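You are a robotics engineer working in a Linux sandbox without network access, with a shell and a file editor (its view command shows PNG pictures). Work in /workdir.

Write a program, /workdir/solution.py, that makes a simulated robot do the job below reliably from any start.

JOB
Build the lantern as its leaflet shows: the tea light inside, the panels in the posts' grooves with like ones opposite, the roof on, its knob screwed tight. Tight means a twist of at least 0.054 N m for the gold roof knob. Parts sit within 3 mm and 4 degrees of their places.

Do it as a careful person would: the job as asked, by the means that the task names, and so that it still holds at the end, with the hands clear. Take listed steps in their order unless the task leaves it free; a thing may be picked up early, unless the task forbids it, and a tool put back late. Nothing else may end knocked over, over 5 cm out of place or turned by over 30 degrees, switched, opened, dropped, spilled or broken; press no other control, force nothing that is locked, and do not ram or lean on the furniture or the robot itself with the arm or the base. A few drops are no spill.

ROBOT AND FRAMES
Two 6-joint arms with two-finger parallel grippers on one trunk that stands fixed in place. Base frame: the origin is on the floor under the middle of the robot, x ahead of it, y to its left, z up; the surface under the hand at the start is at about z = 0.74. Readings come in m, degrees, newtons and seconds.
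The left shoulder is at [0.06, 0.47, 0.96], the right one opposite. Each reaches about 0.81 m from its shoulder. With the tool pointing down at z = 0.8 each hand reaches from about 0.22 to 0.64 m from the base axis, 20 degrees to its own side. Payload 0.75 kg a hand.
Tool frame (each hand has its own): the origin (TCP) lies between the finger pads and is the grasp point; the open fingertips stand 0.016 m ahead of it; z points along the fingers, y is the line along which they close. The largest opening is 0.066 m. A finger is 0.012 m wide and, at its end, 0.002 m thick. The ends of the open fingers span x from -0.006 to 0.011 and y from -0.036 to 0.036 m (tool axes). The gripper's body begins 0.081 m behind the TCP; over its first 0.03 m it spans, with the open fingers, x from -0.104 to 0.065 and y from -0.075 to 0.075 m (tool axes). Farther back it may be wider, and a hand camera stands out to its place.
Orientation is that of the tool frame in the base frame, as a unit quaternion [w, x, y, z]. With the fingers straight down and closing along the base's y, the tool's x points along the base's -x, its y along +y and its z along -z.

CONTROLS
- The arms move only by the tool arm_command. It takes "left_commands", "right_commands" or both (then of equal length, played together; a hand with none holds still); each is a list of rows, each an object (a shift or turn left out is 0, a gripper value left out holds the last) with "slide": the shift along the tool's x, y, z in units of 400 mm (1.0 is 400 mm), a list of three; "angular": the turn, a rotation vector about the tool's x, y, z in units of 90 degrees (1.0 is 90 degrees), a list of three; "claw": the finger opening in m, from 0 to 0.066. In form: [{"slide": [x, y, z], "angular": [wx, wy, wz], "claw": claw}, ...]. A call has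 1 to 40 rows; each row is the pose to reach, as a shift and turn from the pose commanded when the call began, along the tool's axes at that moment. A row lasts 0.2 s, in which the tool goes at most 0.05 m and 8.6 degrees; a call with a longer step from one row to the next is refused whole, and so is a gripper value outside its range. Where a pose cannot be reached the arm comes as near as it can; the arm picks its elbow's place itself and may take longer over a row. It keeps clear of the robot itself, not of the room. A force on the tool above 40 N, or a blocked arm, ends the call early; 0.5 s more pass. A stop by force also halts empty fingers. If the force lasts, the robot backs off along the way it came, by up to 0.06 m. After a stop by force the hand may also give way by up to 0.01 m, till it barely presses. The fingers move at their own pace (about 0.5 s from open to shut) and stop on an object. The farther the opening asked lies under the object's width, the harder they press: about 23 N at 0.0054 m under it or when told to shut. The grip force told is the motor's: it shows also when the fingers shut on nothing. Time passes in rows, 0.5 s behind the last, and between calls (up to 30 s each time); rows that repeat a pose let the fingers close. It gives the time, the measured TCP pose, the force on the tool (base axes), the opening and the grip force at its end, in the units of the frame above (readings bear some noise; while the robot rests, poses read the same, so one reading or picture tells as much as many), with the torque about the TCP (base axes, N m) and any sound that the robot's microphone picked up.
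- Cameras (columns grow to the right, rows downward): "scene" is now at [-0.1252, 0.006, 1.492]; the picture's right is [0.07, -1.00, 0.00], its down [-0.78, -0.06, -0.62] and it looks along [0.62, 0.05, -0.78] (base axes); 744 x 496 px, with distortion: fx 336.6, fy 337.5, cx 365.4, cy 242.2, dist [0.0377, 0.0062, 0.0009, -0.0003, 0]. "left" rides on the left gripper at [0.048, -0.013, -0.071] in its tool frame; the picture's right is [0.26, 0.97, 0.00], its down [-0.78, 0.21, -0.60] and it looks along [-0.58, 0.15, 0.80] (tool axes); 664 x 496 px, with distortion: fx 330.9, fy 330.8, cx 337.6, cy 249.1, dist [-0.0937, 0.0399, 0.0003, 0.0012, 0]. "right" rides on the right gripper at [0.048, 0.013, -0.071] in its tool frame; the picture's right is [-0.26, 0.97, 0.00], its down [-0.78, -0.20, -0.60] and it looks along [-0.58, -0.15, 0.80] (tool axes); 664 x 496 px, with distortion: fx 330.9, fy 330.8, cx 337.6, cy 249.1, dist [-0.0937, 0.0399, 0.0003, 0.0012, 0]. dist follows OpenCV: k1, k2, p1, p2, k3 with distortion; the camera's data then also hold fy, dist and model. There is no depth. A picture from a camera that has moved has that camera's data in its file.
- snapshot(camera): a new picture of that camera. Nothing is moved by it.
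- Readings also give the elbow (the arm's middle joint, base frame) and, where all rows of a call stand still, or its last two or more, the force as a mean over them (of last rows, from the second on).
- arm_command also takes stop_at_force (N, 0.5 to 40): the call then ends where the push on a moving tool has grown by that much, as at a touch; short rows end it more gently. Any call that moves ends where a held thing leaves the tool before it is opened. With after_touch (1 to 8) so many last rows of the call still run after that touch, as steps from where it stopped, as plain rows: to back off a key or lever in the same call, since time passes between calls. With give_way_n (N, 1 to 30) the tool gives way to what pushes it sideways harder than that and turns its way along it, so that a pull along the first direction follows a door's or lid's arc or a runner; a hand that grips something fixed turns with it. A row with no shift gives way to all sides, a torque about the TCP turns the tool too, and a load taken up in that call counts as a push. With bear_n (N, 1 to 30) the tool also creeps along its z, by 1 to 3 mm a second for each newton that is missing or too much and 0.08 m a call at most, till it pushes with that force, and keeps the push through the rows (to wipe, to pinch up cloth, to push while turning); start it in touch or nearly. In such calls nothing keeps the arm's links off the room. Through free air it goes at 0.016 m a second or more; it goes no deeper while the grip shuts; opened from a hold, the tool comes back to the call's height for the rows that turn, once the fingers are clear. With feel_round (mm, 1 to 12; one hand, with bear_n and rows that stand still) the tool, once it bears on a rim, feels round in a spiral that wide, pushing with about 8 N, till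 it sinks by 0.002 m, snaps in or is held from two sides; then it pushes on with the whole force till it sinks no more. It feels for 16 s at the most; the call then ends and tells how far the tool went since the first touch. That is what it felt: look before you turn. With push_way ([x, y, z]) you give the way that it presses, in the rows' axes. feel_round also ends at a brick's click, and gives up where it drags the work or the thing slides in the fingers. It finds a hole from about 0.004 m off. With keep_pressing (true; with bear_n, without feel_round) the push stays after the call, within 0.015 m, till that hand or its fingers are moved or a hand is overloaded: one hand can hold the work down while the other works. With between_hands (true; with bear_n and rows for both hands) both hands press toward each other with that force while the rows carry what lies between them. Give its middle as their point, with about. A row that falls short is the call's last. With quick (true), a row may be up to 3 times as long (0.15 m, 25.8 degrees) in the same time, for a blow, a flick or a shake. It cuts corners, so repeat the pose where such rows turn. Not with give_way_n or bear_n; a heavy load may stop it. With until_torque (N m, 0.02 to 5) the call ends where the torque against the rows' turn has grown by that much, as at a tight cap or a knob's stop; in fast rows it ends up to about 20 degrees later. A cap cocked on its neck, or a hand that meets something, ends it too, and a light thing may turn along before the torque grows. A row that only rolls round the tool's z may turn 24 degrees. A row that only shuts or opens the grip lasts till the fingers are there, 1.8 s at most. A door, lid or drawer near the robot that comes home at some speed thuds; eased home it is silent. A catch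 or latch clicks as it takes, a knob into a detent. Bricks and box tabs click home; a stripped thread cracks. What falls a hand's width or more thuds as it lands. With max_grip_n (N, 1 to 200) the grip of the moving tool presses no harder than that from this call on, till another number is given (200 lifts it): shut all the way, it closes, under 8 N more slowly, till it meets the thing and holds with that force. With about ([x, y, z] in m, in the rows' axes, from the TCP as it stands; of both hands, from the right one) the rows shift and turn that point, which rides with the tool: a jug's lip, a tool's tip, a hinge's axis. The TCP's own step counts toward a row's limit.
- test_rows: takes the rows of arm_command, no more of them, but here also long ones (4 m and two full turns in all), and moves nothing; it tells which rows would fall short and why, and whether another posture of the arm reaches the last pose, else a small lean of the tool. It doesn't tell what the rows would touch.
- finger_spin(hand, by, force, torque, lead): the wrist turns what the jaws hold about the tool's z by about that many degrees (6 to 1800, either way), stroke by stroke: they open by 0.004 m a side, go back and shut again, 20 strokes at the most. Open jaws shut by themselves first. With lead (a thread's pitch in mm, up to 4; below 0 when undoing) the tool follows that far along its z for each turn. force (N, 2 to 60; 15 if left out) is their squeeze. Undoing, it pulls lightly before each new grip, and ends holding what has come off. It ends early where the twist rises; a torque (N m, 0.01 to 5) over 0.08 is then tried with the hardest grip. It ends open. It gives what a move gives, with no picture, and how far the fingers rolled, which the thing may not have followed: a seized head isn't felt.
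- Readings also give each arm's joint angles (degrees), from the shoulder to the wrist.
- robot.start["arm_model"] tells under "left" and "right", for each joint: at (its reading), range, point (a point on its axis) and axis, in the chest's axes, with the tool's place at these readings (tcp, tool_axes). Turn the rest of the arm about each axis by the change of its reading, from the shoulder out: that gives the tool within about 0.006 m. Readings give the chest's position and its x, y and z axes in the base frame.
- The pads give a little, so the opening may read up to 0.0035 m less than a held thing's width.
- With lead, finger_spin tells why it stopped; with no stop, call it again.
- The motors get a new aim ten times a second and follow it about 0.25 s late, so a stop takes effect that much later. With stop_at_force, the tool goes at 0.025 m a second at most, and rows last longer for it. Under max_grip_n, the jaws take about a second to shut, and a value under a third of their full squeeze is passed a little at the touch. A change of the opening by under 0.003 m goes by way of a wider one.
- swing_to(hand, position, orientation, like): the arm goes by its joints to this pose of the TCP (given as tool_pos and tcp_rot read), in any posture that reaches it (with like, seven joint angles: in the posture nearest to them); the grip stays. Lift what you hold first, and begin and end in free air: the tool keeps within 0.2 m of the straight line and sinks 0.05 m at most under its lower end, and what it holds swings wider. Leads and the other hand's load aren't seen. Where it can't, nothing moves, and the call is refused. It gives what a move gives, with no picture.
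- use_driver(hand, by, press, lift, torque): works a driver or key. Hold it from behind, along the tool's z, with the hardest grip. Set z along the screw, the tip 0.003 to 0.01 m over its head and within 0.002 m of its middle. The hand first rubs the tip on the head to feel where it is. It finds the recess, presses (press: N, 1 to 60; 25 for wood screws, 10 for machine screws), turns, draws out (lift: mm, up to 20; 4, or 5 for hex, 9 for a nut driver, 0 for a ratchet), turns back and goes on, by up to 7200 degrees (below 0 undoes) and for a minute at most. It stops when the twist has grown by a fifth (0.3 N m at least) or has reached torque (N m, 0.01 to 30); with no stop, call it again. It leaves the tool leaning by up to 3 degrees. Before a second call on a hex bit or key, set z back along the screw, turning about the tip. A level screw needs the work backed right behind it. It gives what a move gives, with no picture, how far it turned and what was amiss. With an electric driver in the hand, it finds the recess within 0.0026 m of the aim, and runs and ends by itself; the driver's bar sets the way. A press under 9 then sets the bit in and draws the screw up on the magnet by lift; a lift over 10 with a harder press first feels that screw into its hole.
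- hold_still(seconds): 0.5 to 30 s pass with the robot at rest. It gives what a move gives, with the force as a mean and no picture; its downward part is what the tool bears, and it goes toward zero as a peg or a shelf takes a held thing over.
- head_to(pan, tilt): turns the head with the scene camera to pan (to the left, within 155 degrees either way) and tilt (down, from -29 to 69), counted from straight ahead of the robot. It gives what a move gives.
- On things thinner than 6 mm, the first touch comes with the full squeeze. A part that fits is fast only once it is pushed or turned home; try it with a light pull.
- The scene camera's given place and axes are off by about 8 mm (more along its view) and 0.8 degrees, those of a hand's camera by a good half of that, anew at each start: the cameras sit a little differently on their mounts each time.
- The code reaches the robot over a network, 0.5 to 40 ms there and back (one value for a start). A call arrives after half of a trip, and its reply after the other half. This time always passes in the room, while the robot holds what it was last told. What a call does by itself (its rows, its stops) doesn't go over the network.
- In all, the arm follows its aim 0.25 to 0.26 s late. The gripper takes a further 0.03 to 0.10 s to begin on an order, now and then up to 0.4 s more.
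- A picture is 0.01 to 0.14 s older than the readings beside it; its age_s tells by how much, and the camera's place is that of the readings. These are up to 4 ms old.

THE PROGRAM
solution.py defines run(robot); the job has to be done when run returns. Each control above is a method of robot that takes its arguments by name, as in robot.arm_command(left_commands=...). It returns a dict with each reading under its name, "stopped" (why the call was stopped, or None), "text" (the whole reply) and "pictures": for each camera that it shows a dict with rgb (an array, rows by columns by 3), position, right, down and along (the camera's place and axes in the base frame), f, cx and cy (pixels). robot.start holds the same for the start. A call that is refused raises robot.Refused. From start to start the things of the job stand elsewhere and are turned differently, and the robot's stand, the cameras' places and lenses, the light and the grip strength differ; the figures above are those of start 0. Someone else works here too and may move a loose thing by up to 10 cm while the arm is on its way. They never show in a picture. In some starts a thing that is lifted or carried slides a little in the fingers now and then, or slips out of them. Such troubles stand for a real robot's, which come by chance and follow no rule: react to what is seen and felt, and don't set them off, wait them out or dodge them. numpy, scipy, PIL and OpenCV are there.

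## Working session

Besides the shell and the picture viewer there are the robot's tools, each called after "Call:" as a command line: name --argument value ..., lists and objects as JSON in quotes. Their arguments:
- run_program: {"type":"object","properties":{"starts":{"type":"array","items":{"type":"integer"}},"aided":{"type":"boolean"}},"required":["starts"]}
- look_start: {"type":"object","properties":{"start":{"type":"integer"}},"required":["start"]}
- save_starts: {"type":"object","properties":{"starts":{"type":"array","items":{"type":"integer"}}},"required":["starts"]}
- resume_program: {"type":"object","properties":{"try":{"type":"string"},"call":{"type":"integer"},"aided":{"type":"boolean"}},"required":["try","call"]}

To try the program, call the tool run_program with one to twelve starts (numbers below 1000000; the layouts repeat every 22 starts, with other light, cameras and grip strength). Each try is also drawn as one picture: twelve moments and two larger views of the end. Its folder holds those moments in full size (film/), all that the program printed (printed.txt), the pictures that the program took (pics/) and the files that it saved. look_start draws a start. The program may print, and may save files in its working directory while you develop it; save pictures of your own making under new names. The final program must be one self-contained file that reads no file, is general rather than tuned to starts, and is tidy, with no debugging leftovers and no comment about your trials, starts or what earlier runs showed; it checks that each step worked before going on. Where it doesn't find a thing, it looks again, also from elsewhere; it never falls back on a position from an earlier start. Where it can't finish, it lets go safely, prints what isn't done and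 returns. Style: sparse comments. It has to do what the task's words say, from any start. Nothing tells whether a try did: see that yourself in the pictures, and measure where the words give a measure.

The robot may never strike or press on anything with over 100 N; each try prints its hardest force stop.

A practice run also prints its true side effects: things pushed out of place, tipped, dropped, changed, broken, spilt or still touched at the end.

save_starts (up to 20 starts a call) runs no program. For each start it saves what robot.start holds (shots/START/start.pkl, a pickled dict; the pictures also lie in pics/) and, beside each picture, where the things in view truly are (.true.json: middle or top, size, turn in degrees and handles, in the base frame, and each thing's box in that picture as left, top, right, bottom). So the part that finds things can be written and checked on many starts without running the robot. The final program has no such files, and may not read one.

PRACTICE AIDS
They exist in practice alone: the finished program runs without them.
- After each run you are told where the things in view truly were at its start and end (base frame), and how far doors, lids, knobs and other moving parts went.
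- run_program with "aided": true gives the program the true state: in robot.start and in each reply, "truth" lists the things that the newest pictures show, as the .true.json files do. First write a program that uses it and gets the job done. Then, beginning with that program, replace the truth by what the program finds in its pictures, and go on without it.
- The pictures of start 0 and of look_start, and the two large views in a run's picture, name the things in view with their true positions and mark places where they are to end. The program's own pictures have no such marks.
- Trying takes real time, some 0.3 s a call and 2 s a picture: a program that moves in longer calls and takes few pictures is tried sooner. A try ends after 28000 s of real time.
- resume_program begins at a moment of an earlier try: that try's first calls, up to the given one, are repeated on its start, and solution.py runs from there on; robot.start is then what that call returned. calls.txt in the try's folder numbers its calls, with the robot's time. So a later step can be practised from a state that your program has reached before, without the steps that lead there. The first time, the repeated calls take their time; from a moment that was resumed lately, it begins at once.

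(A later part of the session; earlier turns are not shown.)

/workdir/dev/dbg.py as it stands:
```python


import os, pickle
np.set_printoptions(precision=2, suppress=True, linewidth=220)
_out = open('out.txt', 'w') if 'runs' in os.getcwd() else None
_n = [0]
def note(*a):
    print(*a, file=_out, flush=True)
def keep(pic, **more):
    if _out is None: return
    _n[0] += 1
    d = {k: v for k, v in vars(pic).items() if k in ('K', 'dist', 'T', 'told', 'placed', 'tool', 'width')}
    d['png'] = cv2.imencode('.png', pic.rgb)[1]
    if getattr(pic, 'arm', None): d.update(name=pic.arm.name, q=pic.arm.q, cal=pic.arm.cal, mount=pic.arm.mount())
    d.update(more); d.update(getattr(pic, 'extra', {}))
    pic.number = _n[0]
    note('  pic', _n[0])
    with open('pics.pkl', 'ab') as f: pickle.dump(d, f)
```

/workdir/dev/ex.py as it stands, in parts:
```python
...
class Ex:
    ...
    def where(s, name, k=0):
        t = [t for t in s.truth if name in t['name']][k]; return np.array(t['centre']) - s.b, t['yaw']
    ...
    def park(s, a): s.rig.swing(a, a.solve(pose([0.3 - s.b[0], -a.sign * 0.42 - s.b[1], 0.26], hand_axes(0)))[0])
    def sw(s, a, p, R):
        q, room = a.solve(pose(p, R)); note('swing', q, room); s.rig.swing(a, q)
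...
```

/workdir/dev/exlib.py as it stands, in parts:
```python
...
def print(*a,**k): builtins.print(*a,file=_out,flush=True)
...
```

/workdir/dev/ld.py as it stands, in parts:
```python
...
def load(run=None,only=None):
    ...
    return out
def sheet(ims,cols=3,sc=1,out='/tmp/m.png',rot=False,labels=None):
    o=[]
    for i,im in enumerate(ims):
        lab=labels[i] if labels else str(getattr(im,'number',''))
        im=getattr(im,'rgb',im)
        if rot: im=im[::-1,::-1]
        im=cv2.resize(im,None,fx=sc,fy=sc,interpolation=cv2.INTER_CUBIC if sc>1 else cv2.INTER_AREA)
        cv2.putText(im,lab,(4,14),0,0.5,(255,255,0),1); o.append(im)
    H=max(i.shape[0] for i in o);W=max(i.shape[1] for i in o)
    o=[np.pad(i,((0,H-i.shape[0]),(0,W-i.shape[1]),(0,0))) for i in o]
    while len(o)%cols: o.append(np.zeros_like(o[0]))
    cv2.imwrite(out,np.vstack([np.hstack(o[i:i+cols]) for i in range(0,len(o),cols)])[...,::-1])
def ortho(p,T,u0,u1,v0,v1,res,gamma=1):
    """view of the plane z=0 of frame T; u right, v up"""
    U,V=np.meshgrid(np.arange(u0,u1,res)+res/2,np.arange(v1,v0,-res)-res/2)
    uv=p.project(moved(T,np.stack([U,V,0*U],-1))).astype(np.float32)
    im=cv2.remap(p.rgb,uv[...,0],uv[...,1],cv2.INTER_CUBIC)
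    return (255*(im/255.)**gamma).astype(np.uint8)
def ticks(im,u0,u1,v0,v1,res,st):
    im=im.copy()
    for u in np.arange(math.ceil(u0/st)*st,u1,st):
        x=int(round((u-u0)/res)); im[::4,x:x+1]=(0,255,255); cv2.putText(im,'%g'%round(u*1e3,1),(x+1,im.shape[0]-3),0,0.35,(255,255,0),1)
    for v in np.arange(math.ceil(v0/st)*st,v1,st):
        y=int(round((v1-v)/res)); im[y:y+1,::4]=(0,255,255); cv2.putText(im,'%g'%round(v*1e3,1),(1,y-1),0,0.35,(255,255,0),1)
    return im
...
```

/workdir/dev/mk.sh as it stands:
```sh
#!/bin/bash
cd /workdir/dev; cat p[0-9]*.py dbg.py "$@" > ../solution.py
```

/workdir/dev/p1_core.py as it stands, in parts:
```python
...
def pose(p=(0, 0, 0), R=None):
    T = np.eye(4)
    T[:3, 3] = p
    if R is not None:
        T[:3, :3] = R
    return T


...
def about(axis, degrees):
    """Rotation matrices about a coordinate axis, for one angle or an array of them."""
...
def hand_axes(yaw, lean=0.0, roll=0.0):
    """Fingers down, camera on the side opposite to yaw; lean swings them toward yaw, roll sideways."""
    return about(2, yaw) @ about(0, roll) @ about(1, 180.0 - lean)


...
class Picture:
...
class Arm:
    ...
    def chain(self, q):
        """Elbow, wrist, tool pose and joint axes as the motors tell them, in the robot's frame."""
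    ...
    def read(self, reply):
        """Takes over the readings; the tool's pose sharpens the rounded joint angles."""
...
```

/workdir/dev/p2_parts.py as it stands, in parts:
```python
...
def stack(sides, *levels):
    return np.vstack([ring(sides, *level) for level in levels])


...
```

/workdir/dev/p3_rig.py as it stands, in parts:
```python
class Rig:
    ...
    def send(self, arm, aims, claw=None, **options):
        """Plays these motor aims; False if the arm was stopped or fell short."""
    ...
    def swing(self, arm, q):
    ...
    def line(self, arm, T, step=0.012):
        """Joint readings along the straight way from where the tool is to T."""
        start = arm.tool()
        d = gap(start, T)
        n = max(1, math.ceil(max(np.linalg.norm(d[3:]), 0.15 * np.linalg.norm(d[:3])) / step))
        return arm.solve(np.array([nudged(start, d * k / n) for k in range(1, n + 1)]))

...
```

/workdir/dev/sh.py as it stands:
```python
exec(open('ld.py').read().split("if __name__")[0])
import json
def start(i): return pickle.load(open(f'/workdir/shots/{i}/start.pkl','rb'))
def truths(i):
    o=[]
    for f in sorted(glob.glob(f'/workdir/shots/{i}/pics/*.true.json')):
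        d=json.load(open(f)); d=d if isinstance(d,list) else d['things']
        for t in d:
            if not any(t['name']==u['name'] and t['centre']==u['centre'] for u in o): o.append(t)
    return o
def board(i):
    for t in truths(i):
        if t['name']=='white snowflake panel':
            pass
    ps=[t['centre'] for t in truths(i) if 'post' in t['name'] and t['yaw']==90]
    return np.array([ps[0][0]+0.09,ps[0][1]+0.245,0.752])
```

```bash
cd /workdir/dev; cat > /tmp/fr.py <<'E'
exec(open('sh.py').read())
L=pickle.load(open('/workdir/runs/013_start0/fr.pkl','rb'))
q0,aim,q1,q2,sag,band,F,Tq=map(np.array,zip(*L))
a=Arm('right',start(0))
el,wr,T,axes=a.chain(q2); p=T[:,:3,3]
pts=[a.shoulder,a.shoulder,el,wr,wr,wr]
tau=np.stack([(ax*(np.cross(p-o,F)+Tq)).sum(1) for ax,o in zip(axes,pts)],1)
res=aim+sag-q2; mv=q2-q0
for k in range(60): print(k,'tau',tau[k],'res',res[k],'mv',mv[k])
E
python3 /tmp/fr.py
```

```text
0 tau [-0.13  1.16  3.09  0.08  2.49 -0.03] res [ 0.1   1.19 -0.26  0.12 -0.04  0.19] mv [ 0.32  0.16 -0.31  0.04 -0.44  0.26]
1 tau [-0.52 -0.94 -0.81 -0.24 -0.21 -0.05] res [-0.19  0.9   0.65  0.05 -0.29  0.25] mv [ 0.02  0.4  -0.01  0.21  0.66  0.37]
2 tau [-0.07 -0.13  0.77  0.04  0.78  0.  ] res [-0.03  0.96  0.6  -0.22 -0.24  0.32] mv [-0.27  0.28  0.   -0.24 -0.19  0.27]
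3 tau [-0.28 -1.09 -0.54 -0.18  0.07 -0.  ] res [ 0.04  1.07  0.66  0.18 -0.37  0.34] mv [ 0.29  0.23  0.02  0.17 -0.02  0.19]
4 tau [ 0.44 -1.44 -1.56  0.01 -0.87 -0.01] res [-0.18  1.18  0.6   0.3  -0.02  0.11] mv [0.01 0.04 0.09 0.2  0.55 0.3 ]
5 tau [ 0.15 -0.91 -3.28 -0.13 -2.88 -0.01] res [ 0.1  -1.3   0.5   0.2  -0.01 -0.28] mv [ 0.07 -0.15  0.17  0.34  0.25 -0.15]
6 tau [-0.06 -1.2  -3.39 -0.09 -2.85  0.04] res [ 0.04 -1.25  0.52  0.03  0.11 -0.33] mv [ 0.38 -0.3   0.1  -0.28  0.38  0.01]
7 tau [-0.54  0.14  1.15 -0.24  1.02 -0.04] res [ 0.29  1.29  0.01 -0.1   0.15  0.36] mv [ 0.08 -0.04  0.5   0.25  0.13  0.04]
8 tau [ 0.23 -1.06 -0.24  0.09  0.25 -0.  ] res [-0.1   1.19  0.38 -0.02  0.03  0.2 ] mv [-0.34  0.26  0.29  0.31  0.37  0.1 ]
9 tau [ 0.24  1.56  0.72  0.13 -0.05 -0.01] res [-0.11 -1.22 -0.2  -0.14 -0.35  0.32] mv [-0.26 -0.02 -0.3  -0.18 -0.09  0.09]
10 tau [-0.37  2.12  1.46  0.01  0.32 -0.01] res [-0.06 -1.17 -0.29  0.08 -0.24  0.23] mv [-0.08 -0.1  -0.17 -0.35 -0.07  0.23]
11 tau [-0.13  1.99  1.21  0.06  0.07  0.01] res [-0.11 -1.34 -0.1  -0.08 -0.33  0.3 ] mv [-0.26 -0.05 -0.28 -0.26  0.07 -0.01]
12 tau [ 0.35 -0.55 -3.14  0.01 -2.77  0.04] res [-0.02 -0.87 -0.11 -0.28  0.14 -0.22] mv [-0.46 -0.48  0.58 -0.21 -0.37 -0.3 ]
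13 tau [0.09 2.34 1.53 0.19 0.21 0.04] res [ 0.25 -1.3   0.06 -0.18 -0.51  0.07] mv [ 0.09 -0.17 -0.62 -0.1   0.17 -0.68]
14 tau [ 0.44  0.15 -1.69  0.16 -1.75  0.05] res [-0.03 -1.2  -0.09  0.05 -0.2  -0.15] mv [-0.21 -0.19 -0.27 -0.39 -0.37 -0.2 ]
15 tau [ 0.53 -0.39 -2.24  0.09 -2.14 -0.05] res [-0.05 -1.03 -0.09  0.02  0.3   0.23] mv [-0.44 -0.27  0.78 -0.41  0.2   0.25]
16 tau [ 0.08  1.91  0.88  0.11 -0.14  0.02] res [-0.08 -1.23 -0.27 -0.13  0.01  0.31] mv [-0.06 -0.04 -0.3  -0.18  0.49  0.16]
17 tau [ 0.08  0.36 -1.32 -0.07 -1.45  0.03] res [-0.08 -0.97 -0.46  0.05  0.3   0.01] mv [-0.04 -0.61 -0.11  0.41  0.09 -0.48]
18 tau [-0.2   1.78  3.53  0.07  2.56  0.01] res [ 0.15  1.15 -0.2   0.02 -0.25 -0.12] mv [-0.    0.24 -0.2   0.42 -0.04 -0.16]
19 tau [ 0.44 -0.13 -2.42 -0.   -2.35  0.  ] res [-0.23 -1.3   0.5   0.17 -0.39 -0.07] mv [-0.24 -0.2   0.12  0.31 -0.16 -0.17]
20 tau [-0.15  1.72  1.56 -0.02  0.59 -0.02] res [ 0.14 -1.18  0.39  0.14 -0.44  0.26] mv [ 0.07 -0.04 -1.03  0.27  0.86 -0.02]
21 tau [ 0.41 -0.81 -2.82 -0.02 -2.4   0.02] res [ 0.09 -1.26  0.5   0.17 -0.17 -0.16] mv [ 0.09 -0.09  0.04  0.33 -0.13 -0.08]
22 tau [-0.53  1.74  3.35 -0.12  2.43 -0.05] res [ 0.09  1.04 -0.11 -0.09 -0.04  0.18] mv [ 0.05  0.3  -0.37  0.58 -0.31  0.08]
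23 tau [-0.05 -1.15 -0.67  0.02  0.02  0.04] res [ 0.19  1.25  0.39 -0.02 -0.21 -0.09] mv [ 0.15  0.18 -0.03 -0.45 -0.29 -0.5 ]
24 tau [-0.06  0.27  0.73 -0.04  0.68  0.03] res [ 0.23  0.95  0.12  0.13 -0.19 -0.23] mv [ 0.12  0.62 -0.61  0.32  0.4  -0.07]
25 tau [-0.41  1.29  3.2  -0.03  2.58  0.04] res [-0.06  0.8   0.28  0.08 -0.39 -0.03] mv [-0.41  0.58 -0.96  0.09  0.73 -0.43]
26 tau [ 0.57  2.31  1.48  0.24  0.18 -0.01] res [-0.13 -1.2  -0.21  0.22 -0.1  -0.27] mv [ 0.01 -0.02 -0.22 -0.01  0.68  0.03]
27 tau [-0.28  1.37  2.87  0.    2.18  0.01] res [-0.06  1.44 -0.64 -0.1   0.23  0.45] mv [-0.14 -0.02 -0.03 -0.15 -0.52  0.11]
28 tau [ 0.74  1.41  0.28  0.24 -0.47 -0.04] res [ 0.08 -1.22 -0.27 -0.23 -0.14  0.37] mv [-0.25 -0.07 -0.28 -0.13  0.51  0.08]
29 tau [-0.16 -0.94 -3.33 -0.13 -2.99  0.04] res [ 0.14 -1.02  0.2  -0.19  0.01 -0.24] mv [ 0.02 -0.37  0.3  -0.21  0.37 -0.  ]
30 tau [ 0.13 -0.3  -0.04  0.04  0.07 -0.02] res [ 0.14  1.32  0.39 -0.22 -0.12 -0.07] mv [ 0.02  0.04  0.14 -0.19  0.45 -0.43]
31 tau [ 0.25 -1.48 -1.38  0.07 -0.53  0.02] res [-0.01  1.27  0.43 -0.02 -0.17  0.06] mv [-0.35  0.25  0.07 -0.51 -0.34 -0.68]
32 tau [-0.16 -0.56  0.14 -0.01  0.42  0.01] res [ 0.26  1.06  0.49 -0.35 -0.17  0.34] mv [ 0.02  0.39  0.01 -0.19  0.51  0.01]
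33 tau [-0.31  1.73  3.37  0.02  2.55  0.01] res [ 0.21  1.09 -0.03 -0.05 -0.17  0.46] mv [ 0.14  0.21 -0.6   0.28  0.48 -0.01]
34 tau [-0.81  1.88  3.46 -0.07  2.56 -0.01] res [ 0.13  1.09 -0.17 -0.1   0.01  0.05] mv [-0.    0.18 -0.58 -0.34  0.52 -0.3 ]
35 tau [ 0.11 -0.44 -0.66 -0.03 -0.43  0.01] res [ 0.13  0.73  0.33 -0.14 -0.12 -0.05] mv [ 0.06  0.63 -0.89 -0.08 -0.17 -0.35]
36 tau [ 0.35 -1.46 -1.69  0.04 -0.93 -0.02] res [ 0.14  1.08 -0.07 -0.14  0.22  0.27] mv [-0.01  0.28 -0.33 -0.23 -0.63  0.01]
37 tau [0.19 1.65 3.39 0.28 2.69 0.03] res [ 0.15  1.28 -0.19 -0.41 -0.27 -0.11] mv [ 0.01  0.29 -0.22 -0.04 -0.03 -0.26]
38 tau [-0.26 -1.42 -0.93 -0.16 -0.16  0.04] res [ 0.14  1.31  0.33 -0.04 -0.32  0.06] mv [ 0.07  0.27  0.13  0.47 -0.24 -0.59]
39 tau [ 0.09 -0.09  0.39  0.1   0.43  0.01] res [ 0.16  1.23  0.5  -0.07 -0.34 -0.35] mv [ 0.29  0.34  0.21 -0.12  0.01 -0.07]
40 tau [-0.34  1.32  2.89 -0.02  2.34 -0.  ] res [ 0.09  1.19 -0.25  0.02 -0.05 -0.04] mv [ 0.01  0.07 -0.23  0.34  0.37 -0.54]
41 tau [ 0.3   0.27  1.17  0.13  1.08 -0.01] res [-0.03  1.45 -0.55 -0.11  0.23  0.22] mv [-0.38  0.02  0.03  0.27  0.02  0.31]
42 tau [ 0.27 -0.98 -3.41 -0.06 -3.05  0.05] res [ 0.09 -0.95  0.07  0.13 -0.07 -0.13] mv [ 0.14 -0.39  0.56  0.15  0.53 -0.31]
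43 tau [-0.08 -1.01 -3.33 -0.23 -3.05 -0.02] res [ 0.14 -1.15  0.44 -0.05  0.18 -0.21] mv [ 0.   -0.22  0.13  0.37  0.23 -0.22]
44 tau [ 0.1   1.96  0.91  0.07 -0.16 -0.  ] res [ 0.18 -1.41  0.43 -0.08 -0.5   0.16] mv [ 0.04 -0.17 -1.16  0.62  0.69  0.4 ]
45 tau [ 0.18  1.92  1.3   0.16  0.23 -0.01] res [ 0.07 -1.19  0.04  0.19 -0.14  0.3 ] mv [ 0.34 -0.21 -0.48 -0.    0.68  0.23]
46 tau [ 0.14  1.33  0.6   0.08 -0.19  0.02] res [-0.14 -1.15  0.47 -0.02 -0.27 -0.06] mv [-0.02 -0.08 -0.09  0.2   0.49 -0.5 ]
47 tau [ 0.16  0.97  2.06  0.07  1.61 -0.03] res [-0.06  1.08  0.5  -0.04 -0.37  0.31] mv [-0.2   0.47  0.01  0.39  0.92  0.01]
48 tau [-0.05  1.58  2.69  0.06  1.94 -0.03] res [-0.18  0.96  0.49  0.12 -0.46  0.19] mv [-0.26  0.6   0.11  0.42  0.93  0.37]
49 tau [-0.12  0.04 -1.26 -0.12 -1.35  0.04] res [-0.13 -1.33  0.72  0.06 -0.49 -0.23] mv [-0.29 -0.01 -0.09  0.18  0.81 -0.15]
50 tau [-0.35  1.36  3.22 -0.09  2.66 -0.01] res [ 0.21  0.75  0.81 -0.03 -0.73  0.2 ] mv [ 0.02  0.48 -0.2   0.32  0.33  0.39]
51 tau [0.15 0.48 1.47 0.07 1.27 0.02] res [ 0.05  1.    0.75  0.04 -0.29 -0.1 ] mv [ 0.09  0.41 -0.06  0.28  0.11 -0.22]
52 tau [ 0.01 -0.67 -1.81 -0.   -1.56 -0.02] res [ 0.18 -1.36  1.14 -0.21 -0.72 -0.2 ] mv [-0.   -0.07 -1.7  -0.11  0.31 -0.36]
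53 tau [ 0.2   0.62 -0.14  0.1  -0.59 -0.  ] res [-0.09 -1.25  0.58 -0.33 -0.25  0.02] mv [-0.19 -0.07  0.    0.03  0.02 -0.46]
54 tau [-0.18  2.29  1.93  0.02  0.73 -0.01] res [-0.09 -1.47  0.79 -0.13 -0.56  0.27] mv [-0.17 -0.05 -0.35 -0.36  1.03  0.04]
55 tau [ 0.48 -0.97 -3.27  0.05 -3.18 -0.  ] res [-0.06 -1.3   0.73 -0.08  0.1   0.46] mv [-0.13 -0.01 -0.    0.37  0.19  0.06]
56 tau [-0.06  0.29 -0.7  -0.07 -1.   -0.04] res [ 0.1  -1.4   0.77  0.18 -0.74 -0.02] mv [ 0.16 -0.15 -0.09  0.34  1.1   0.55]
57 tau [-0.42 -1.13 -1.06 -0.19 -0.5   0.06] res [ 0.18  1.45 -0.04  0.04  0.15 -0.23] mv [ 0.    0.05  0.67  0.45  0.09 -0.34]
58 tau [-0.49  1.52  0.66 -0.17 -0.23  0.01] res [ 0.17 -1.3  -0.19  0.19 -0.24  0.08] mv [ 0.05 -0.19 -0.17 -0.02  0.43  0.49]
59 tau [ 0.38 -0.62 -0.74  0.12 -0.4  -0.06] res [ 0.    1.32 -0.33 -0.18  0.18  0.09] mv [-0.21  0.03 -0.08 -0.    0.35  0.49]
```

```bash
cd /workdir/dev; cat > e10.py <<'E'


def run(robot):
    e = Ex(robot, arms=()); rig, L, a = e.rig, e.L, e.R
    e.park(L)
    out = {}
    def fresh(): e.sw(a, [-0.06, -0.07, 0.2], hand_axes(0, 10))
    for mode in ('swing', 'ramp', 'hold'):
        fresh(); rng = np.random.default_rng(1); log = []; way = np.ones(6)
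        for k in range(40):
            way = np.where(rng.random(6) < 0.35, -way, way)
            aim = a.q - a.sag(a.q) + way * (a.band(a.q) + rng.uniform(-0.1, 0.3, 6)); q0 = a.q; t0 = rig.reply['time_s']
            if mode == 'swing':
                q = aim + a.sag(aim); q = aim + a.sag(q); rig.swing(a, q); aim = a.aim
            elif mode == 'ramp':
                rig.send(a, [a.aim + (aim - a.aim) * (i + 1) / 5 for i in range(5)])
            else:
                rig.send(a, [aim] * 5)
            log.append((q0, aim, a.q, a.sag(a.q), a.force, rig.reply['time_s'] - t0))
        out[mode] = log
    fresh(); log = []
    for k in range(12):
        rig.send(a, [a.aim]); log.append((a.q, a.aim, a.q, a.sag(a.q), a.force, 0))
    out['zero'] = log
    for j, st in ((2, 0.15), (4, 0.15), (1, 0.25)):
        fresh(); log = []
        for s in [1] * 14 + [-1] * 20 + [1] * 20:
            q0 = a.q; rig.send(a, [a.aim + np.eye(6)[j] * st * s]); log.append((q0, a.aim, a.q, a.sag(a.q), a.force, 0))
        out['slow%d' % j] = log
    pickle.dump(out, open('fr.pkl', 'wb'))
E
./mk.sh ex.py e10.py; grep -n "feel_round\|bear_n" e*.py | head
```

```text
(no output)
```

Call:
run_program --starts '[0]' --aided true

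```text
start 0: the program ran to its end; ended at 287 s after 302 calls; force stops 0; side effects: none; picture: runs/014_start0/film.png
truly, at the start (base frame, m): battery tea light middle [0.46, -0.081, 0.771], turned 3.0 degrees; grooved corner post middle [0.41, -0.125, 0.809], turned 0.0 degrees; grooved corner post middle [0.41, -0.175, 0.809], turned 0.0 degrees; grooved corner post middle [0.41, -0.225, 0.809], turned 90.0 degrees; grooved corner post middle [0.41, -0.275, 0.809], turned -90.0 degrees; white snowflake panel middle [0.599, 0.17, 0.8], turned -90.0 degrees; red star panel middle [0.559, -0.25, 0.8], turned -90.0 degrees; white snowflake panel middle [0.599, -0.13, 0.8], turned -90.0 degrees; red star panel middle [0.559, 0.29, 0.8], turned -90.0 degrees; lantern roof middle [0.403, 0.241, 0.781], turned -149.0 degrees; gold roof knob middle [0.356, 0.063, 0.767], turned -175.0 degrees; blue project board middle [0.5, 0.02, 0.754], turned -90.0 degrees; lantern base middle [0.54, 0.02, 0.761], turned -90.0 degrees
truly, at the end (base frame, m): battery tea light middle [0.46, -0.081, 0.771], turned 3.0 degrees; grooved corner post middle [0.41, -0.125, 0.809], turned 0.0 degrees; grooved corner post middle [0.41, -0.175, 0.809], turned 0.0 degrees; grooved corner post middle [0.41, -0.225, 0.809], turned 90.0 degrees; grooved corner post middle [0.41, -0.275, 0.809], turned -90.0 degrees; white snowflake panel middle [0.599, 0.17, 0.8], turned -90.0 degrees; red star panel middle [0.559, -0.25, 0.8], turned -90.0 degrees; white snowflake panel middle [0.599, -0.13, 0.8], turned -90.0 degrees; red star panel middle [0.559, 0.29, 0.8], turned -90.0 degrees; lantern roof middle [0.403, 0.241, 0.781], turned -149.0 degrees; gold roof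 knob middle [0.356, 0.063, 0.767], turned -175.0 degrees; blue project board middle [0.5, 0.02, 0.754], turned -90.0 degrees; lantern base middle [0.54, 0.02, 0.761], turned -90.0 degrees; red mailer right inner wall middle [0.46, 0.522, 0.741], turned to 0.0 degrees (shut 90.0, open 0.0); red mailer right front ear middle [0.375, 0.595, 0.741], turned to -0.0 degrees (shut 90.0, open 0.0); red mailer right wall top middle [0.46, 0.554, 0.741], turned to 0.0 degrees (shut 90.0, open 0.0)
truly, parts that move: red mailer right inner wall turns from 90 (shut) to 0 (open) degrees: 0 at the start, 0 to 0 on the way, 0 at the end; red mailer right front ear turns from 90 (shut) to 0 (open) degrees: -0 at the start, -0 to -0 on the way, -0 at the end; red mailer right wall top turns from 90 (shut) to 0 (open) degrees: 0 at the start, 0 to 0 on the way, 0 at the end; red mailer right outer wall turns from 90 (shut) to 0 (open) degrees: -0 at the start, -0 to -0 on the way, -0 at the end
```

```bash
cd /workdir/dev; cat > /tmp/fr.py <<'E'
import pickle,numpy as np
import matplotlib; matplotlib.use('Agg'); import matplotlib.pyplot as plt
np.set_printoptions(precision=2,suppress=True,linewidth=220)
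O=pickle.load(open('/workdir/runs/014_start0/fr.pkl','rb'))
fig,ax=plt.subplots(6,5,figsize=(16,13))
for r,m in enumerate(('swing','ramp','hold')):
    q0,aim,q1,sag,F,t=map(np.array,zip(*O[m])); print(m,t.mean())
    for j in range(5): ax[r,j].plot((aim+sag-q0)[:,j],(q1-q0)[:,j],'.'); ax[r,j].set_title(m+str(j)); ax[r,j].grid()
for r,m in enumerate(('slow2','slow4','slow1')):
    q0,aim,q1,sag,F,t=map(np.array,zip(*O[m]))
    for j in range(5): ax[r+3,j].plot((aim+sag)[:,j]-q0[0,j]); ax[r+3,j].plot(q1[:,j]-q0[0,j],'.-'); ax[r+3,j].set_title(m+' '+str(j)); ax[r+3,j].grid()
print(np.array([l[2] for l in O['zero']]))
plt.tight_layout(); plt.savefig('/tmp/m.png',dpi=80)
E
python3 /tmp/fr.py
```

```text
Traceback (most recent call last):
  File "/tmp/fr.py", line 2, in <module>
    import matplotlib; matplotlib.use('Agg'); import matplotlib.pyplot as plt
    ^^^^^^^^^^^^^^^^^
ModuleNotFoundError: No module named 'matplotlib'
```

```bash
cd /workdir/dev; cat > pl.py <<'E'
import numpy as np, cv2
def panel(series,title='',W=320,H=200):
    im=np.full((H,W,3),255,np.uint8)
    X=np.concatenate([s[0] for s in series]);Y=np.concatenate([s[1] for s in series])
    x0,x1,y0,y1=X.min(),X.max()+1e-9,Y.min(),Y.max()+1e-9
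    f=lambda x,y:(int(30+(x-x0)/(x1-x0)*(W-40)),int(H-15-(y-y0)/(y1-y0)*(H-35)))
    if x0<0<x1: cv2.line(im,f(0,y0),f(0,y1),(200,200,200))
    if y0<0<y1: cv2.line(im,f(x0,0),f(x1,0),(200,200,200))
    for k,s in enumerate(series):
        c=[(200,0,0),(0,0,220),(0,150,0),(150,0,150)][k%4]; P=[f(x,y) for x,y in zip(s[0],s[1])]
        if len(s)>2: cv2.polylines(im,[np.array(P)],False,c,1,cv2.LINE_AA)
        else:
            for p in P: cv2.circle(im,p,2,c,-1)
    for t,p in ((title,(40,12)),('%.2f'%y1,(0,26)),('%.2f'%y0,(0,H-15)),('%.2f'%x0,(30,H-3)),('%.2f'%x1,(W-40,H-3))): cv2.putText(im,t,p,0,0.38,(0,0,0),1)
    return im
def grid(rows,out='/tmp/m.png'): cv2.imwrite(out,np.vstack([np.hstack(r) for r in rows]))
E
cat > /tmp/fr.py <<'E'
import pickle,sys; sys.path.insert(0,'.')
from pl import *
np.set_printoptions(precision=2,suppress=True,linewidth=220)
O=pickle.load(open('/workdir/runs/014_start0/fr.pkl','rb'))
rows=[]
for m in ('swing','ramp','hold'):
    q0,aim,q1,sag,F,t=map(np.array,zip(*O[m])); print(m,t.mean())
    rows.append([panel([((aim+sag-q0)[:,j],(q1-q0)[:,j])],m+str(j)) for j in (0,1,2,4)])
for m in ('slow2','slow4','slow1'):
    q0,aim,q1,sag,F,t=map(np.array,zip(*O[m])); n=np.arange(len(t))
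    rows.append([panel([(n,(aim+sag)[:,j]-q0[0,j],1),(n,q1[:,j]-q0[0,j],1)],m+' '+str(j)) for j in (0,1,2,4)])
print(np.array([l[2] for l in O['zero']])[[0,1,5,11]])
grid(rows)
E
python3 /tmp/fr.py
```

```text
swing 0.7375
ramp 1.53
hold 1.5225000000000002
[[50.45 42.92 46.96 -7.94 84.77 50.48]
 [50.47 42.92 46.97 -7.95 84.78 50.49]
 [50.5  42.81 47.06 -7.95 84.78 50.5 ]
 [50.51 42.64 47.4  -7.95 84.57 50.52]]
```

View /tmp/m.png

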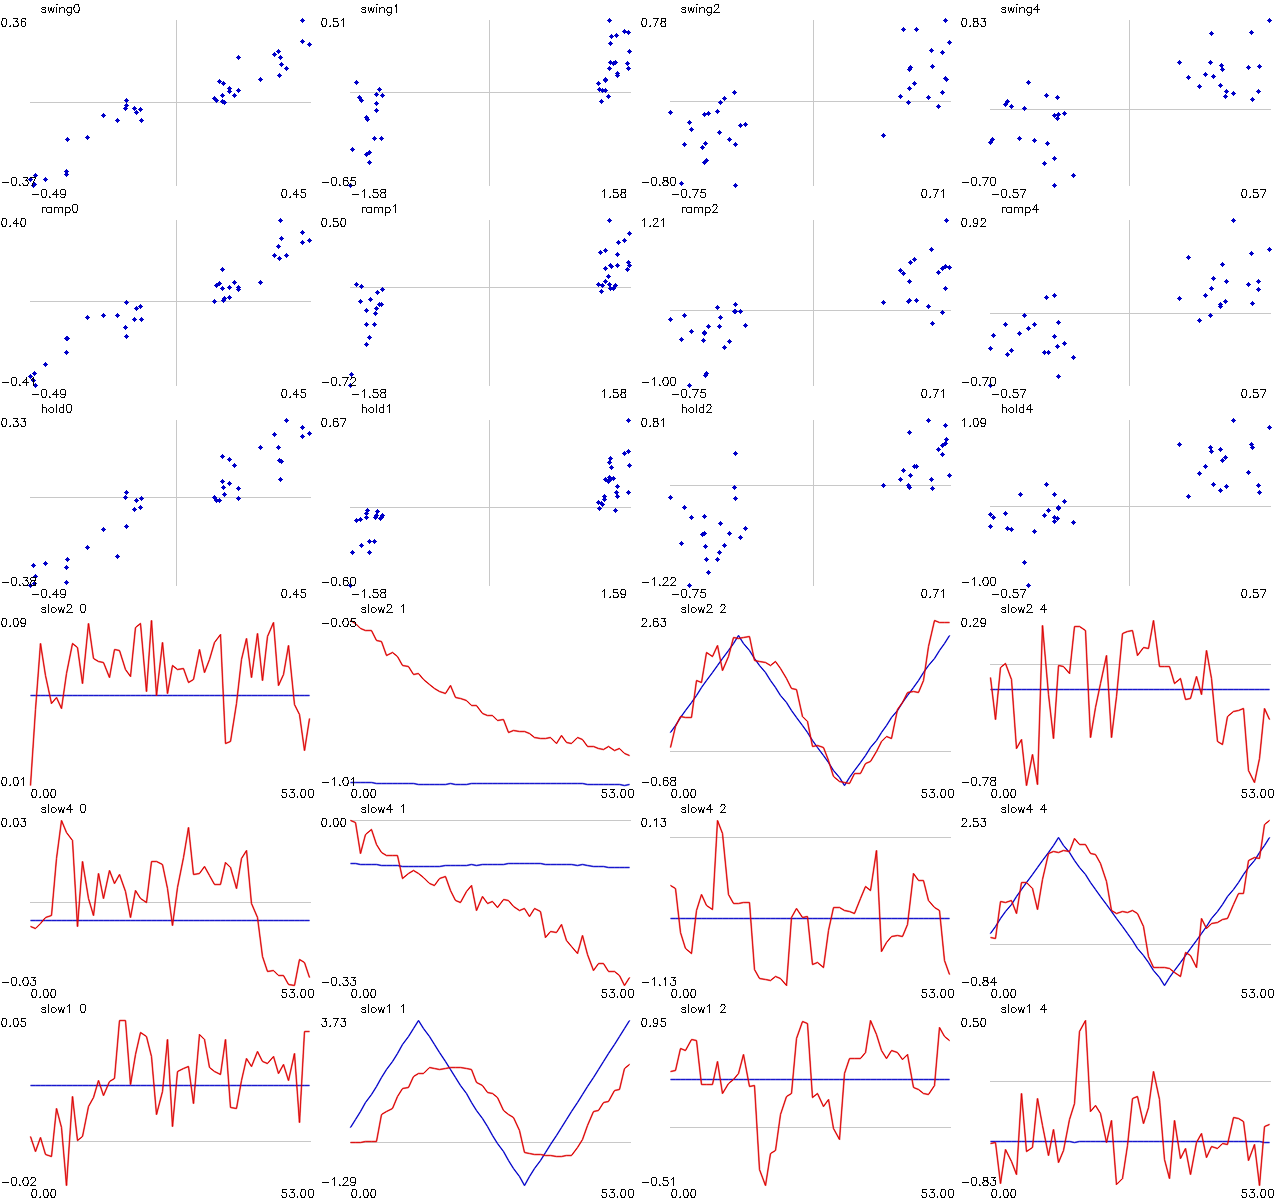

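```bash
cd /workdir/dev; cat > /tmp/fr.py <<'E'
exec(open('sh.py').read())
O=pickle.load(open('/workdir/runs/014_start0/fr.pkl','rb'))
a=Arm('right',start(0))
for m,n in (('zero',12),('slow1',40)):
    q0,aim,q1,sag,F,t=map(np.array,zip(*O[m]))
    el,wr,T,axes=a.chain(q1); pts=[a.shoulder,a.shoulder,el]
    tau=np.stack([(ax*(np.cross(T[:,:3,3]-o,F))).sum(1) for ax,o in zip(axes,pts+[wr]*3)],1)
    for k in range(n): print(m,k,(q1-aim-sag)[k],'F',F[k],'tau',tau[k,:3],tau[k,4].round(2))
E
python3 /tmp/fr.py
```

```text
zero 0 [-0.12  1.29 -0.66 -0.19  0.36 -0.42] F [10.2 12.   2.2] tau [ 0.31 -1.52 -3.79] -3.17
zero 1 [-0.1   1.29 -0.66 -0.21  0.37 -0.41] F [ 9.6 11.   0.8] tau [ 0.17 -0.7  -3.12] -2.92
zero 2 [-0.1   1.23 -0.58 -0.21  0.32 -0.41] F [ 8.6 10.6  2.3] tau [ 0.44 -1.54 -3.41] -2.76
zero 3 [-0.09  1.22 -0.57 -0.21  0.34 -0.41] F [ 8.3 10.   0.9] tau [ 0.33 -0.73 -2.84] -2.6
zero 4 [-0.08  1.21 -0.57 -0.2   0.35 -0.4 ] F [ 8.  10.4  0.8] tau [ 0.61 -0.67 -2.83] -2.62
zero 5 [-0.08  1.19 -0.56 -0.2   0.36 -0.4 ] F [7.5 9.2 1.3] tau [ 0.36 -0.93 -2.74] -2.38
zero 6 [-0.08  1.14 -0.36 -0.21  0.15 -0.39] F [10.3 11.3  2. ] tau [-0.01 -1.4  -3.65] -3.07
zero 7 [-0.08  1.09 -0.32 -0.21  0.17 -0.39] F [ 9.9 11.1  2.4] tau [ 0.08 -1.61 -3.69] -3.0
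zero 8 [-0.07  1.09 -0.31 -0.21  0.18 -0.39] F [ 9.1 11.   1.5] tau [ 0.38 -1.09 -3.29] -2.87
zero 9 [-0.07  1.05 -0.25 -0.21  0.15 -0.38] F [ 8.6 10.   1.4] tau [ 0.21 -1.02 -3.05] -2.65
zero 10 [-0.06  1.04 -0.25 -0.2   0.16 -0.38] F [ 8.3 10.   0.9] tau [ 0.33 -0.73 -2.85] -2.6
zero 11 [-0.06  1.01 -0.23 -0.2   0.15 -0.38] F [8.  9.7 1.1] tau [ 0.34 -0.83 -2.83] -2.52
slow1 0 [-0.02 -0.47  0.07  0.02 -0.01 -0.07] F [6.2 5.9 2.6] tau [-0.36 -1.52 -2.47] -1.74
slow1 1 [-0.03 -0.72  0.08  0.02 -0.01 -0.07] F [0.7 1.1 0.5] tau [ 0.12 -0.29 -0.41] -0.27
slow1 2 [-0.02 -0.95  0.27  0.01 -0.34 -0.1 ] F [3.9 5.8 3.3] tau [ 0.57 -1.92 -2.41] -1.46
slow1 3 [-0.03 -1.18  0.25  0.02 -0.06 -0.12] F [-5.2 -6.7 -1.5] tau [-0.36  0.91  2.12] 1.72
slow1 4 [-0.03 -1.43  0.35  0.02 -0.16 -0.11] F [-5.4 -5.1 -1.3] tau [0.33 0.79 1.85] 1.49
slow1 5 [-0.01 -1.66  0.34 -0.01 -0.27 -0.1 ] F [1.4 2.7 3.1] tau [ 0.44 -1.78 -1.58] -0.66
slow1 6 [-0.02 -1.1  -0.05  0.01  0.39 -0.06] F [ -7.9 -10.5  -3. ] tau [-0.67  1.88  3.53] 2.67
slow1 7 [-0.04 -1.28 -0.05  0.01 -0.08 -0.1 ] F [-3.6 -5.6  0.5] tau [-0.62 -0.18  1.14] 1.31
slow1 8 [-0.   -1.44 -0.05  0.03 -0.05 -0.09] F [-2.3 -3.3  1.2] tau [-0.29 -0.62  0.41] 0.77
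slow1 9 [-0.02 -1.33  0.16  0.03  0.35 -0.09] F [-8.5 -9.8 -2.7] tau [-0.16  1.79  3.45] 2.62
slow1 10 [-0.02 -1.32 -0.13  0.05  0.13 -0.08] F [1.8 2.  2.5] tau [ 0.   -1.47 -1.33] -0.58
slow1 11 [-0.01 -1.55 -0.04  0.02 -0.11 -0.07] F [2.2 3.2 3.5] tau [ 0.29 -2.07 -1.89] -0.83
slow1 12 [-0.   -1.46 -0.    0.    0.1  -0.11] F [-1.4 -0.5  1.7] tau [ 0.4  -0.93 -0.28] 0.23
slow1 13 [ 0.   -1.62  0.05 -0.   -0.17 -0.09] F [2.3 2.6 2.8] tau [ 0.02 -1.68 -1.59] -0.73
slow1 14 [-0.   -1.37  0.22  0.02 -0.07 -0.05] F [-6.2 -7.3 -1.6] tau [-0.17  1.17  2.46] 1.93
slow1 15 [ 0.   -0.96 -0.07  0.02  0.18 -0.06] F [ 0.  -0.2  1. ] tau [-0.08 -0.56 -0.28] 0.02
slow1 16 [ 0.   -0.72 -0.05  0.02  0.31 -0.11] F [-7.6 -8.9 -3.2] tau [-0.19  2.13  3.39] 2.38
slow1 17 [ 0.03 -0.52 -0.8   0.02  0.89 -0.09] F [ -8.9 -11.   -2.5] tau [-0.44  1.75  3.61] 2.86
slow1 18 [ 0.03 -0.22 -0.94  0.02  0.98 -0.09] F [-7.7 -9.5 -3.9] tau [-0.37  2.49  3.66] 2.49
slow1 19 [ 0.    0.06 -0.66  0.02  0.24 -0.12] F [4.6 5.8 1.1] tau [ 0.27 -0.81 -1.83] -1.49
slow1 20 [ 0.01  0.3  -0.63 -0.01  0.29 -0.12] F [-0.7  1.  -1.6] tau [0.67 0.9  0.44] -0.04
slow1 21 [ 0.02  0.55 -0.31  0.01  0.23 -0.11] F [7.9 9.5 1.8] tau [ 0.29 -1.35 -3.07] -2.49
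slow1 22 [ 0.02  0.76 -0.15  0.01 -0.01 -0.09] F [ 9.  10.3  2. ] tau [ 0.13 -1.5  -3.41] -2.75
slow1 23 [ 0.01  0.99 -0.12  0.01  0.17 -0.1 ] F [ 1.2 -0.3 -1.9] tau [-0.62  1.06  0.49] -0.07
slow1 24 [-0.01  0.85  0.36  0.03 -0.34 -0.09] F [ 9.9 12.   1.1] tau [ 0.4  -1.02 -3.52] -3.11
slow1 25 [-0.    1.    0.52 -0.   -0.29 -0.09] F [ 1.1  2.6 -1.9] tau [0.53 1.   0.05] -0.51
slow1 26 [ 0.02  1.06  0.5   0.   -0.03 -0.09] F [ 3.8  3.4 -1.6] tau [-0.3   0.78 -0.52] -0.98
slow1 27 [-0.02  1.27 -0.16  0.02  0.35 -0.09] F [ 2.2  2.4 -2.9] tau [-0.01  1.57  0.27] -0.6
slow1 28 [ 0.01  1.4  -0.13  0.02  0.37 -0.08] F [ 2.4  2.7 -2.4] tau [0.02 1.29 0.04] -0.68
slow1 29 [ 0.01  1.24 -0.24  0.21  0.15 -0.1 ] F [ 9.6 10.9  1.7] tau [ 0.1  -1.17 -3.38] -2.92
slow1 30 [ 0.01  1.37 -0.18  0.25  0.28 -0.1 ] F [-0.6  1.  -3.5] tau [0.63 1.97 1.04] -0.01
slow1 31 [-0.01  1.56 -0.44  0.24  0.56 -0.13] F [ 0.8  1.3 -3.2] tau [0.16 1.79 0.73] -0.24
slow1 32 [ 0.02  1.4  -0.53 -0.06  0.34 -0.07] F [ 9.9 10.9  1.5] tau [-0.02 -0.95 -3.29] -2.95
slow1 33 [ 0.02  0.98  0.05 -0.11 -0.14 -0.06] F [ 9.7 12.4  2.9] tau [ 0.64 -1.69 -3.93] -3.19
slow1 34 [ 0.01  0.7   0.19 -0.08 -0.3  -0.05] F [ 8.4 11.3  2.7] tau [ 0.77 -1.58 -3.55] -2.86
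slow1 35 [ 0.01  0.43  0.18 -0.06  0.17 -0.07] F [3.8 4.  0.1] tau [-0.07 -0.08 -1.08] -1.09
slow1 36 [ 0.    0.18  0.18 -0.08 -0.14 -0.06] F [6.4 6.3 0.9] tau [-0.29 -0.54 -1.99] -1.79
slow1 37 [ 0.02 -0.11  0.24 -0.11 -0.06 -0.06] F [3.  3.3 0.9] tau [-0.01 -0.52 -1.14] -0.9
slow1 38 [-0.01 -0.35  0.52  0.15 -0.26 -0.06] F [-2.  -3.8 -1.5] tau [-0.6   0.87  1.29] 0.87
slow1 39 [-0.01 -0.63  0.4   0.02 -0.01 -0.07] F [-5.  -5.9 -2.1] tau [-0.14  1.22  2.16] 1.58
```

```bash
cd /workdir/dev; cat > e10.py <<'E'


def run(robot):
    e = Ex(robot, arms=()); rig, L, a = e.rig, e.L, e.R
    e.park(L)
    out = {}
    for name, p, R in (('A', [-0.06, -0.07, 0.2], hand_axes(0, 10)), ('B', [-0.1, -0.07, 0.09], hand_axes(50, 0)), ('C', [-0.1, -0.05, 0.14], hand_axes(50, 30)), ('D', [-0.15, -0.2, 0.16], hand_axes(-40, 0))):
        p = np.array(p) + [0, 0, 0.04]
        for j, st in ((0, 0.12), (5, 0.5), (5, 0.0), (1, 0.02), (1, 0.2)):
            e.sw(a, p + [0, 0, 0.03], R); e.sw(a, p, R); log = []
            for s in [1] * 9 + [-1] * 9:
                rig.send(a, [a.aim + np.eye(6)[j] * st * s]); log.append((a.aim, a.q, a.sag(a.q), a.force))
            out[name, j, st] = log
    pickle.dump(out, open('fr.pkl', 'wb'))
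E
./mk.sh ex.py e10.py
```

```text
(no output)
```

Call:
run_program --starts '[0]' --aided true

```text
start 0: the program ran to its end; ended at 299 s after 401 calls; force stops 0; side effects: none; picture: runs/015_start0/film.png
truly, at the start (base frame, m): battery tea light middle [0.46, -0.081, 0.771], turned 3.0 degrees; grooved corner post middle [0.41, -0.125, 0.809], turned 0.0 degrees; grooved corner post middle [0.41, -0.175, 0.809], turned 0.0 degrees; grooved corner post middle [0.41, -0.225, 0.809], turned 90.0 degrees; grooved corner post middle [0.41, -0.275, 0.809], turned -90.0 degrees; white snowflake panel middle [0.599, 0.17, 0.8], turned -90.0 degrees; red star panel middle [0.559, -0.25, 0.8], turned -90.0 degrees; white snowflake panel middle [0.599, -0.13, 0.8], turned -90.0 degrees; red star panel middle [0.559, 0.29, 0.8], turned -90.0 degrees; lantern roof middle [0.403, 0.241, 0.781], turned -149.0 degrees; gold roof knob middle [0.356, 0.063, 0.767], turned -175.0 degrees; blue project board middle [0.5, 0.02, 0.754], turned -90.0 degrees; lantern base middle [0.54, 0.02, 0.761], turned -90.0 degrees
truly, at the end (base frame, m): battery tea light middle [0.46, -0.081, 0.771], turned 3.0 degrees; grooved corner post middle [0.41, -0.125, 0.809], turned 0.0 degrees; grooved corner post middle [0.41, -0.175, 0.809], turned 0.0 degrees; grooved corner post middle [0.41, -0.225, 0.809], turned 90.0 degrees; grooved corner post middle [0.41, -0.275, 0.809], turned -90.0 degrees; white snowflake panel middle [0.599, 0.17, 0.8], turned -90.0 degrees; red star panel middle [0.559, -0.25, 0.8], turned -90.0 degrees; white snowflake panel middle [0.599, -0.13, 0.8], turned -90.0 degrees; red star panel middle [0.559, 0.29, 0.8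], turned -90.0 degrees; lantern roof middle [0.403, 0.241, 0.781], turned -149.0 degrees; gold roof knob middle [0.356, 0.063, 0.767], turned -175.0 degrees; blue project board middle [0.5, 0.02, 0.754], turned -90.0 degrees; red mailer right inner wall middle [0.46, 0.522, 0.741], turned to 0.0 degrees (shut 90.0, open 0.0); red mailer right front ear middle [0.375, 0.595, 0.741], turned to -0.0 degrees (shut 90.0, open 0.0); lantern base middle [0.54, 0.02, 0.761], turned -90.0 degrees; red mailer right wall top middle [0.46, 0.554, 0.741], turned to 0.0 degrees (shut 90.0, open 0.0)
truly, parts that move: red mailer right inner wall turns from 90 (shut) to 0 (open) degrees: 0 at the start, 0 to 0 on the way, 0 at the end; red mailer right front ear turns from 90 (shut) to 0 (open) degrees: -0 at the start, -0 to -0 on the way, -0 at the end; red mailer right wall top turns from 90 (shut) to 0 (open) degrees: 0 at the start, 0 to 0 on the way, 0 at the end; red mailer right outer wall turns from 90 (shut) to 0 (open) degrees: -0 at the start, -0 to -0 on the way, -0 at the end
```

```bash
cd /workdir/dev; cat > /tmp/fr.py <<'E'
import pickle,sys; sys.path.insert(0,'.')
from pl import *
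np.set_printoptions(precision=2,suppress=True,linewidth=220)
O=pickle.load(open('/workdir/runs/015_start0/fr.pkl','rb'))
P=[]
for k,l in O.items():
    aim,q,sag,F=map(np.array,zip(*l)); n=np.arange(len(q)); d=q-aim-sag
    P.append(panel([(n,d[:,2],1),(n,d[:,4],1),(n,d[:,3],1),(np.array([0,0]),np.array([-1,1]))],str(k),256,170))
    if k[1]==0: print(k,q[0])
grid([P[i:i+5] for i in range(0,20,5)])
E
python3 /tmp/fr.py
```

```text
('A', 0, 0.12) [50.59 44.11 37.21 -7.69 93.38 49.31]
('B', 0, 0.12) [50.99 42.52 58.62 -0.01 78.79  1.24]
('C', 0, 0.12) [52.72 23.3  86.47 -2.09 39.75  4.13]
('D', 0, 0.12) [45.11 12.26 94.23  0.02 73.06 84.65]
```

View /tmp/m.png

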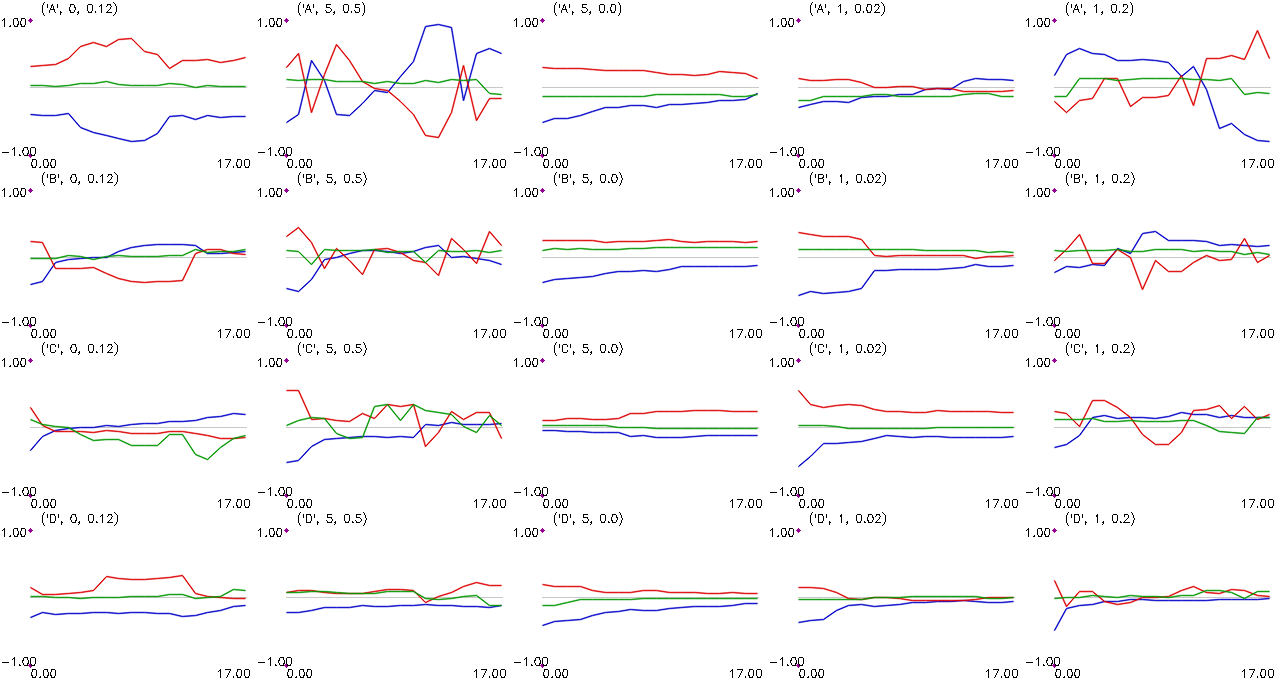

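```bash
cd /workdir/dev; cat > /tmp/l.py <<'E'
exec(open('sh.py').read())
np.set_printoptions(precision=0)
for i in range(22):
    b=board(i); T=truths(i); s='%2d b=%.2f,%5.2f '%(i,b[0],b[1])
    for n in ('tea light','knob','lantern roof'):
        t=[t for t in T if n in t['name']]
        s+=' | '+(('%4.0f %4.0f %3.0f t%2.0f y%4.0f'%(*((np.array(t[0]['centre'])-b)*1e3),t[0]['tilt'],t[0]['yaw'])) if t else '-'*23)
    print(s)
ims=[]
for i in (4,12,10,21):
    p=Picture(start(i)['pictures']['scene']); im=ortho(p,pose([0,0,0.74],about(2,-90)),-1.1,1.1,0.1,1.1,0.0035); ims.append(ticks(im,-1.1,1.1,0.1,1.1,0.0035,0.2))
sheet(ims,2,1,labels=['4','12','10','21'])
E
python3 /tmp/l.py
```

```text
 0 b=0.50, 0.02  |  -40 -101  19 t 0 y   3 | -144   43  15 t 0 y-175 |  -97  221  29 t 0 y-149
 1 b=0.40, 0.02  |   26  202  19 t 0 y   3 |  158  110  15 t 0 y -53 |  -66  210  29 t 0 y -87
 2 b=0.45,-0.03  |  157  237  19 t 0 y  91 |  -78  153  15 t 0 y -35 |  -72  318  29 t 0 y-132
 3 b=0.45,-0.03  | -140   77  19 t 0 y -52 |  164  -53  15 t 0 y -60 |  -46  278  29 t 0 y  79
 4 b=0.55, 0.02  | -180 -137  13 t28 y 124 |   99 -240  15 t 0 y-120 |  -36  321  29 t 0 y  93
 5 b=0.45,-0.03  |   -5  177  19 t 0 y 145 |   -9 -114  15 t 0 y -36 |  -72  323  29 t 0 y -40
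 6 b=0.50,-0.03  | -181  224  13 t27 y  52 | -131  155  15 t 0 y -68 |  -35  259  29 t 0 y 114
 7 b=0.45, 0.07  |   13  109  19 t 0 y  41 |  153   95  15 t 0 y 135 | -114  300  29 t 0 y  54
 8 b=0.50, 0.02  | -182 -102  13 t26 y-173 |    6  117  15 t 0 y 137 | -109  221  29 t 0 y 175
 9 b=0.45, 0.07  |  -62   17  19 t 0 y -37 |  -14 -203  15 t 0 y -48 | -120  257  29 t 0 y -77
10 b=0.55,-0.03  |  124  339  19 t 0 y -52 | -186   27   3 t 0 y-175 |  -21  229  29 t 0 y-168
11 b=0.40, 0.02  |    7  113  19 t 0 y-171 |   23 -199  15 t 0 y  21 |  -46  252  29 t 0 y  34
12 b=0.50,-0.13  |   37 -108  19 t 0 y-143 | -153 -120  15 t 0 y 151 | -123   15  29 t 0 y 141
13 b=0.50,-0.08  |  -48  224  19 t 0 y  34 |  -18 -123  15 t 0 y 159 |  -68  342  29 t 0 y -28
14 b=0.50, 0.02  | -145  299  19 t 0 y -77 | -162 -288  15 t 0 y-111 |  -26  258  29 t 0 y-105
15 b=0.45, 0.02  |  118  255  19 t 0 y-128 |  -32 -262  15 t 0 y -53 | -129  334  28 t 7 y-176
16 b=0.45, 0.02  | -115  -35  19 t 0 y -89 | ----------------------- | -113  327  29 t 0 y  48
17 b=0.45,-0.03  |  -25  129  19 t 0 y-102 |   15 -340  15 t 0 y 176 | -120  291  29 t 0 y -79
18 b=0.50,-0.03  | -108   60  19 t 0 y  93 |  -11  186  15 t 0 y -71 | -138  319  28 t 6 y -90
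19 b=0.40,-0.08  |  -72   84  19 t 0 y -46 |    7 -125  15 t 0 y  93 |  -25  210  29 t 0 y 162
20 b=0.50,-0.13  |   45 -108  19 t 0 y  97 |   11 -289  15 t 0 y-143 |  -64  342  29 t 0 y 115
21 b=0.40, 0.07  |  120  329  19 t 0 y -64 |  109 -301  15 t 0 y-104 |  -24  307  29 t 0 y 100
```

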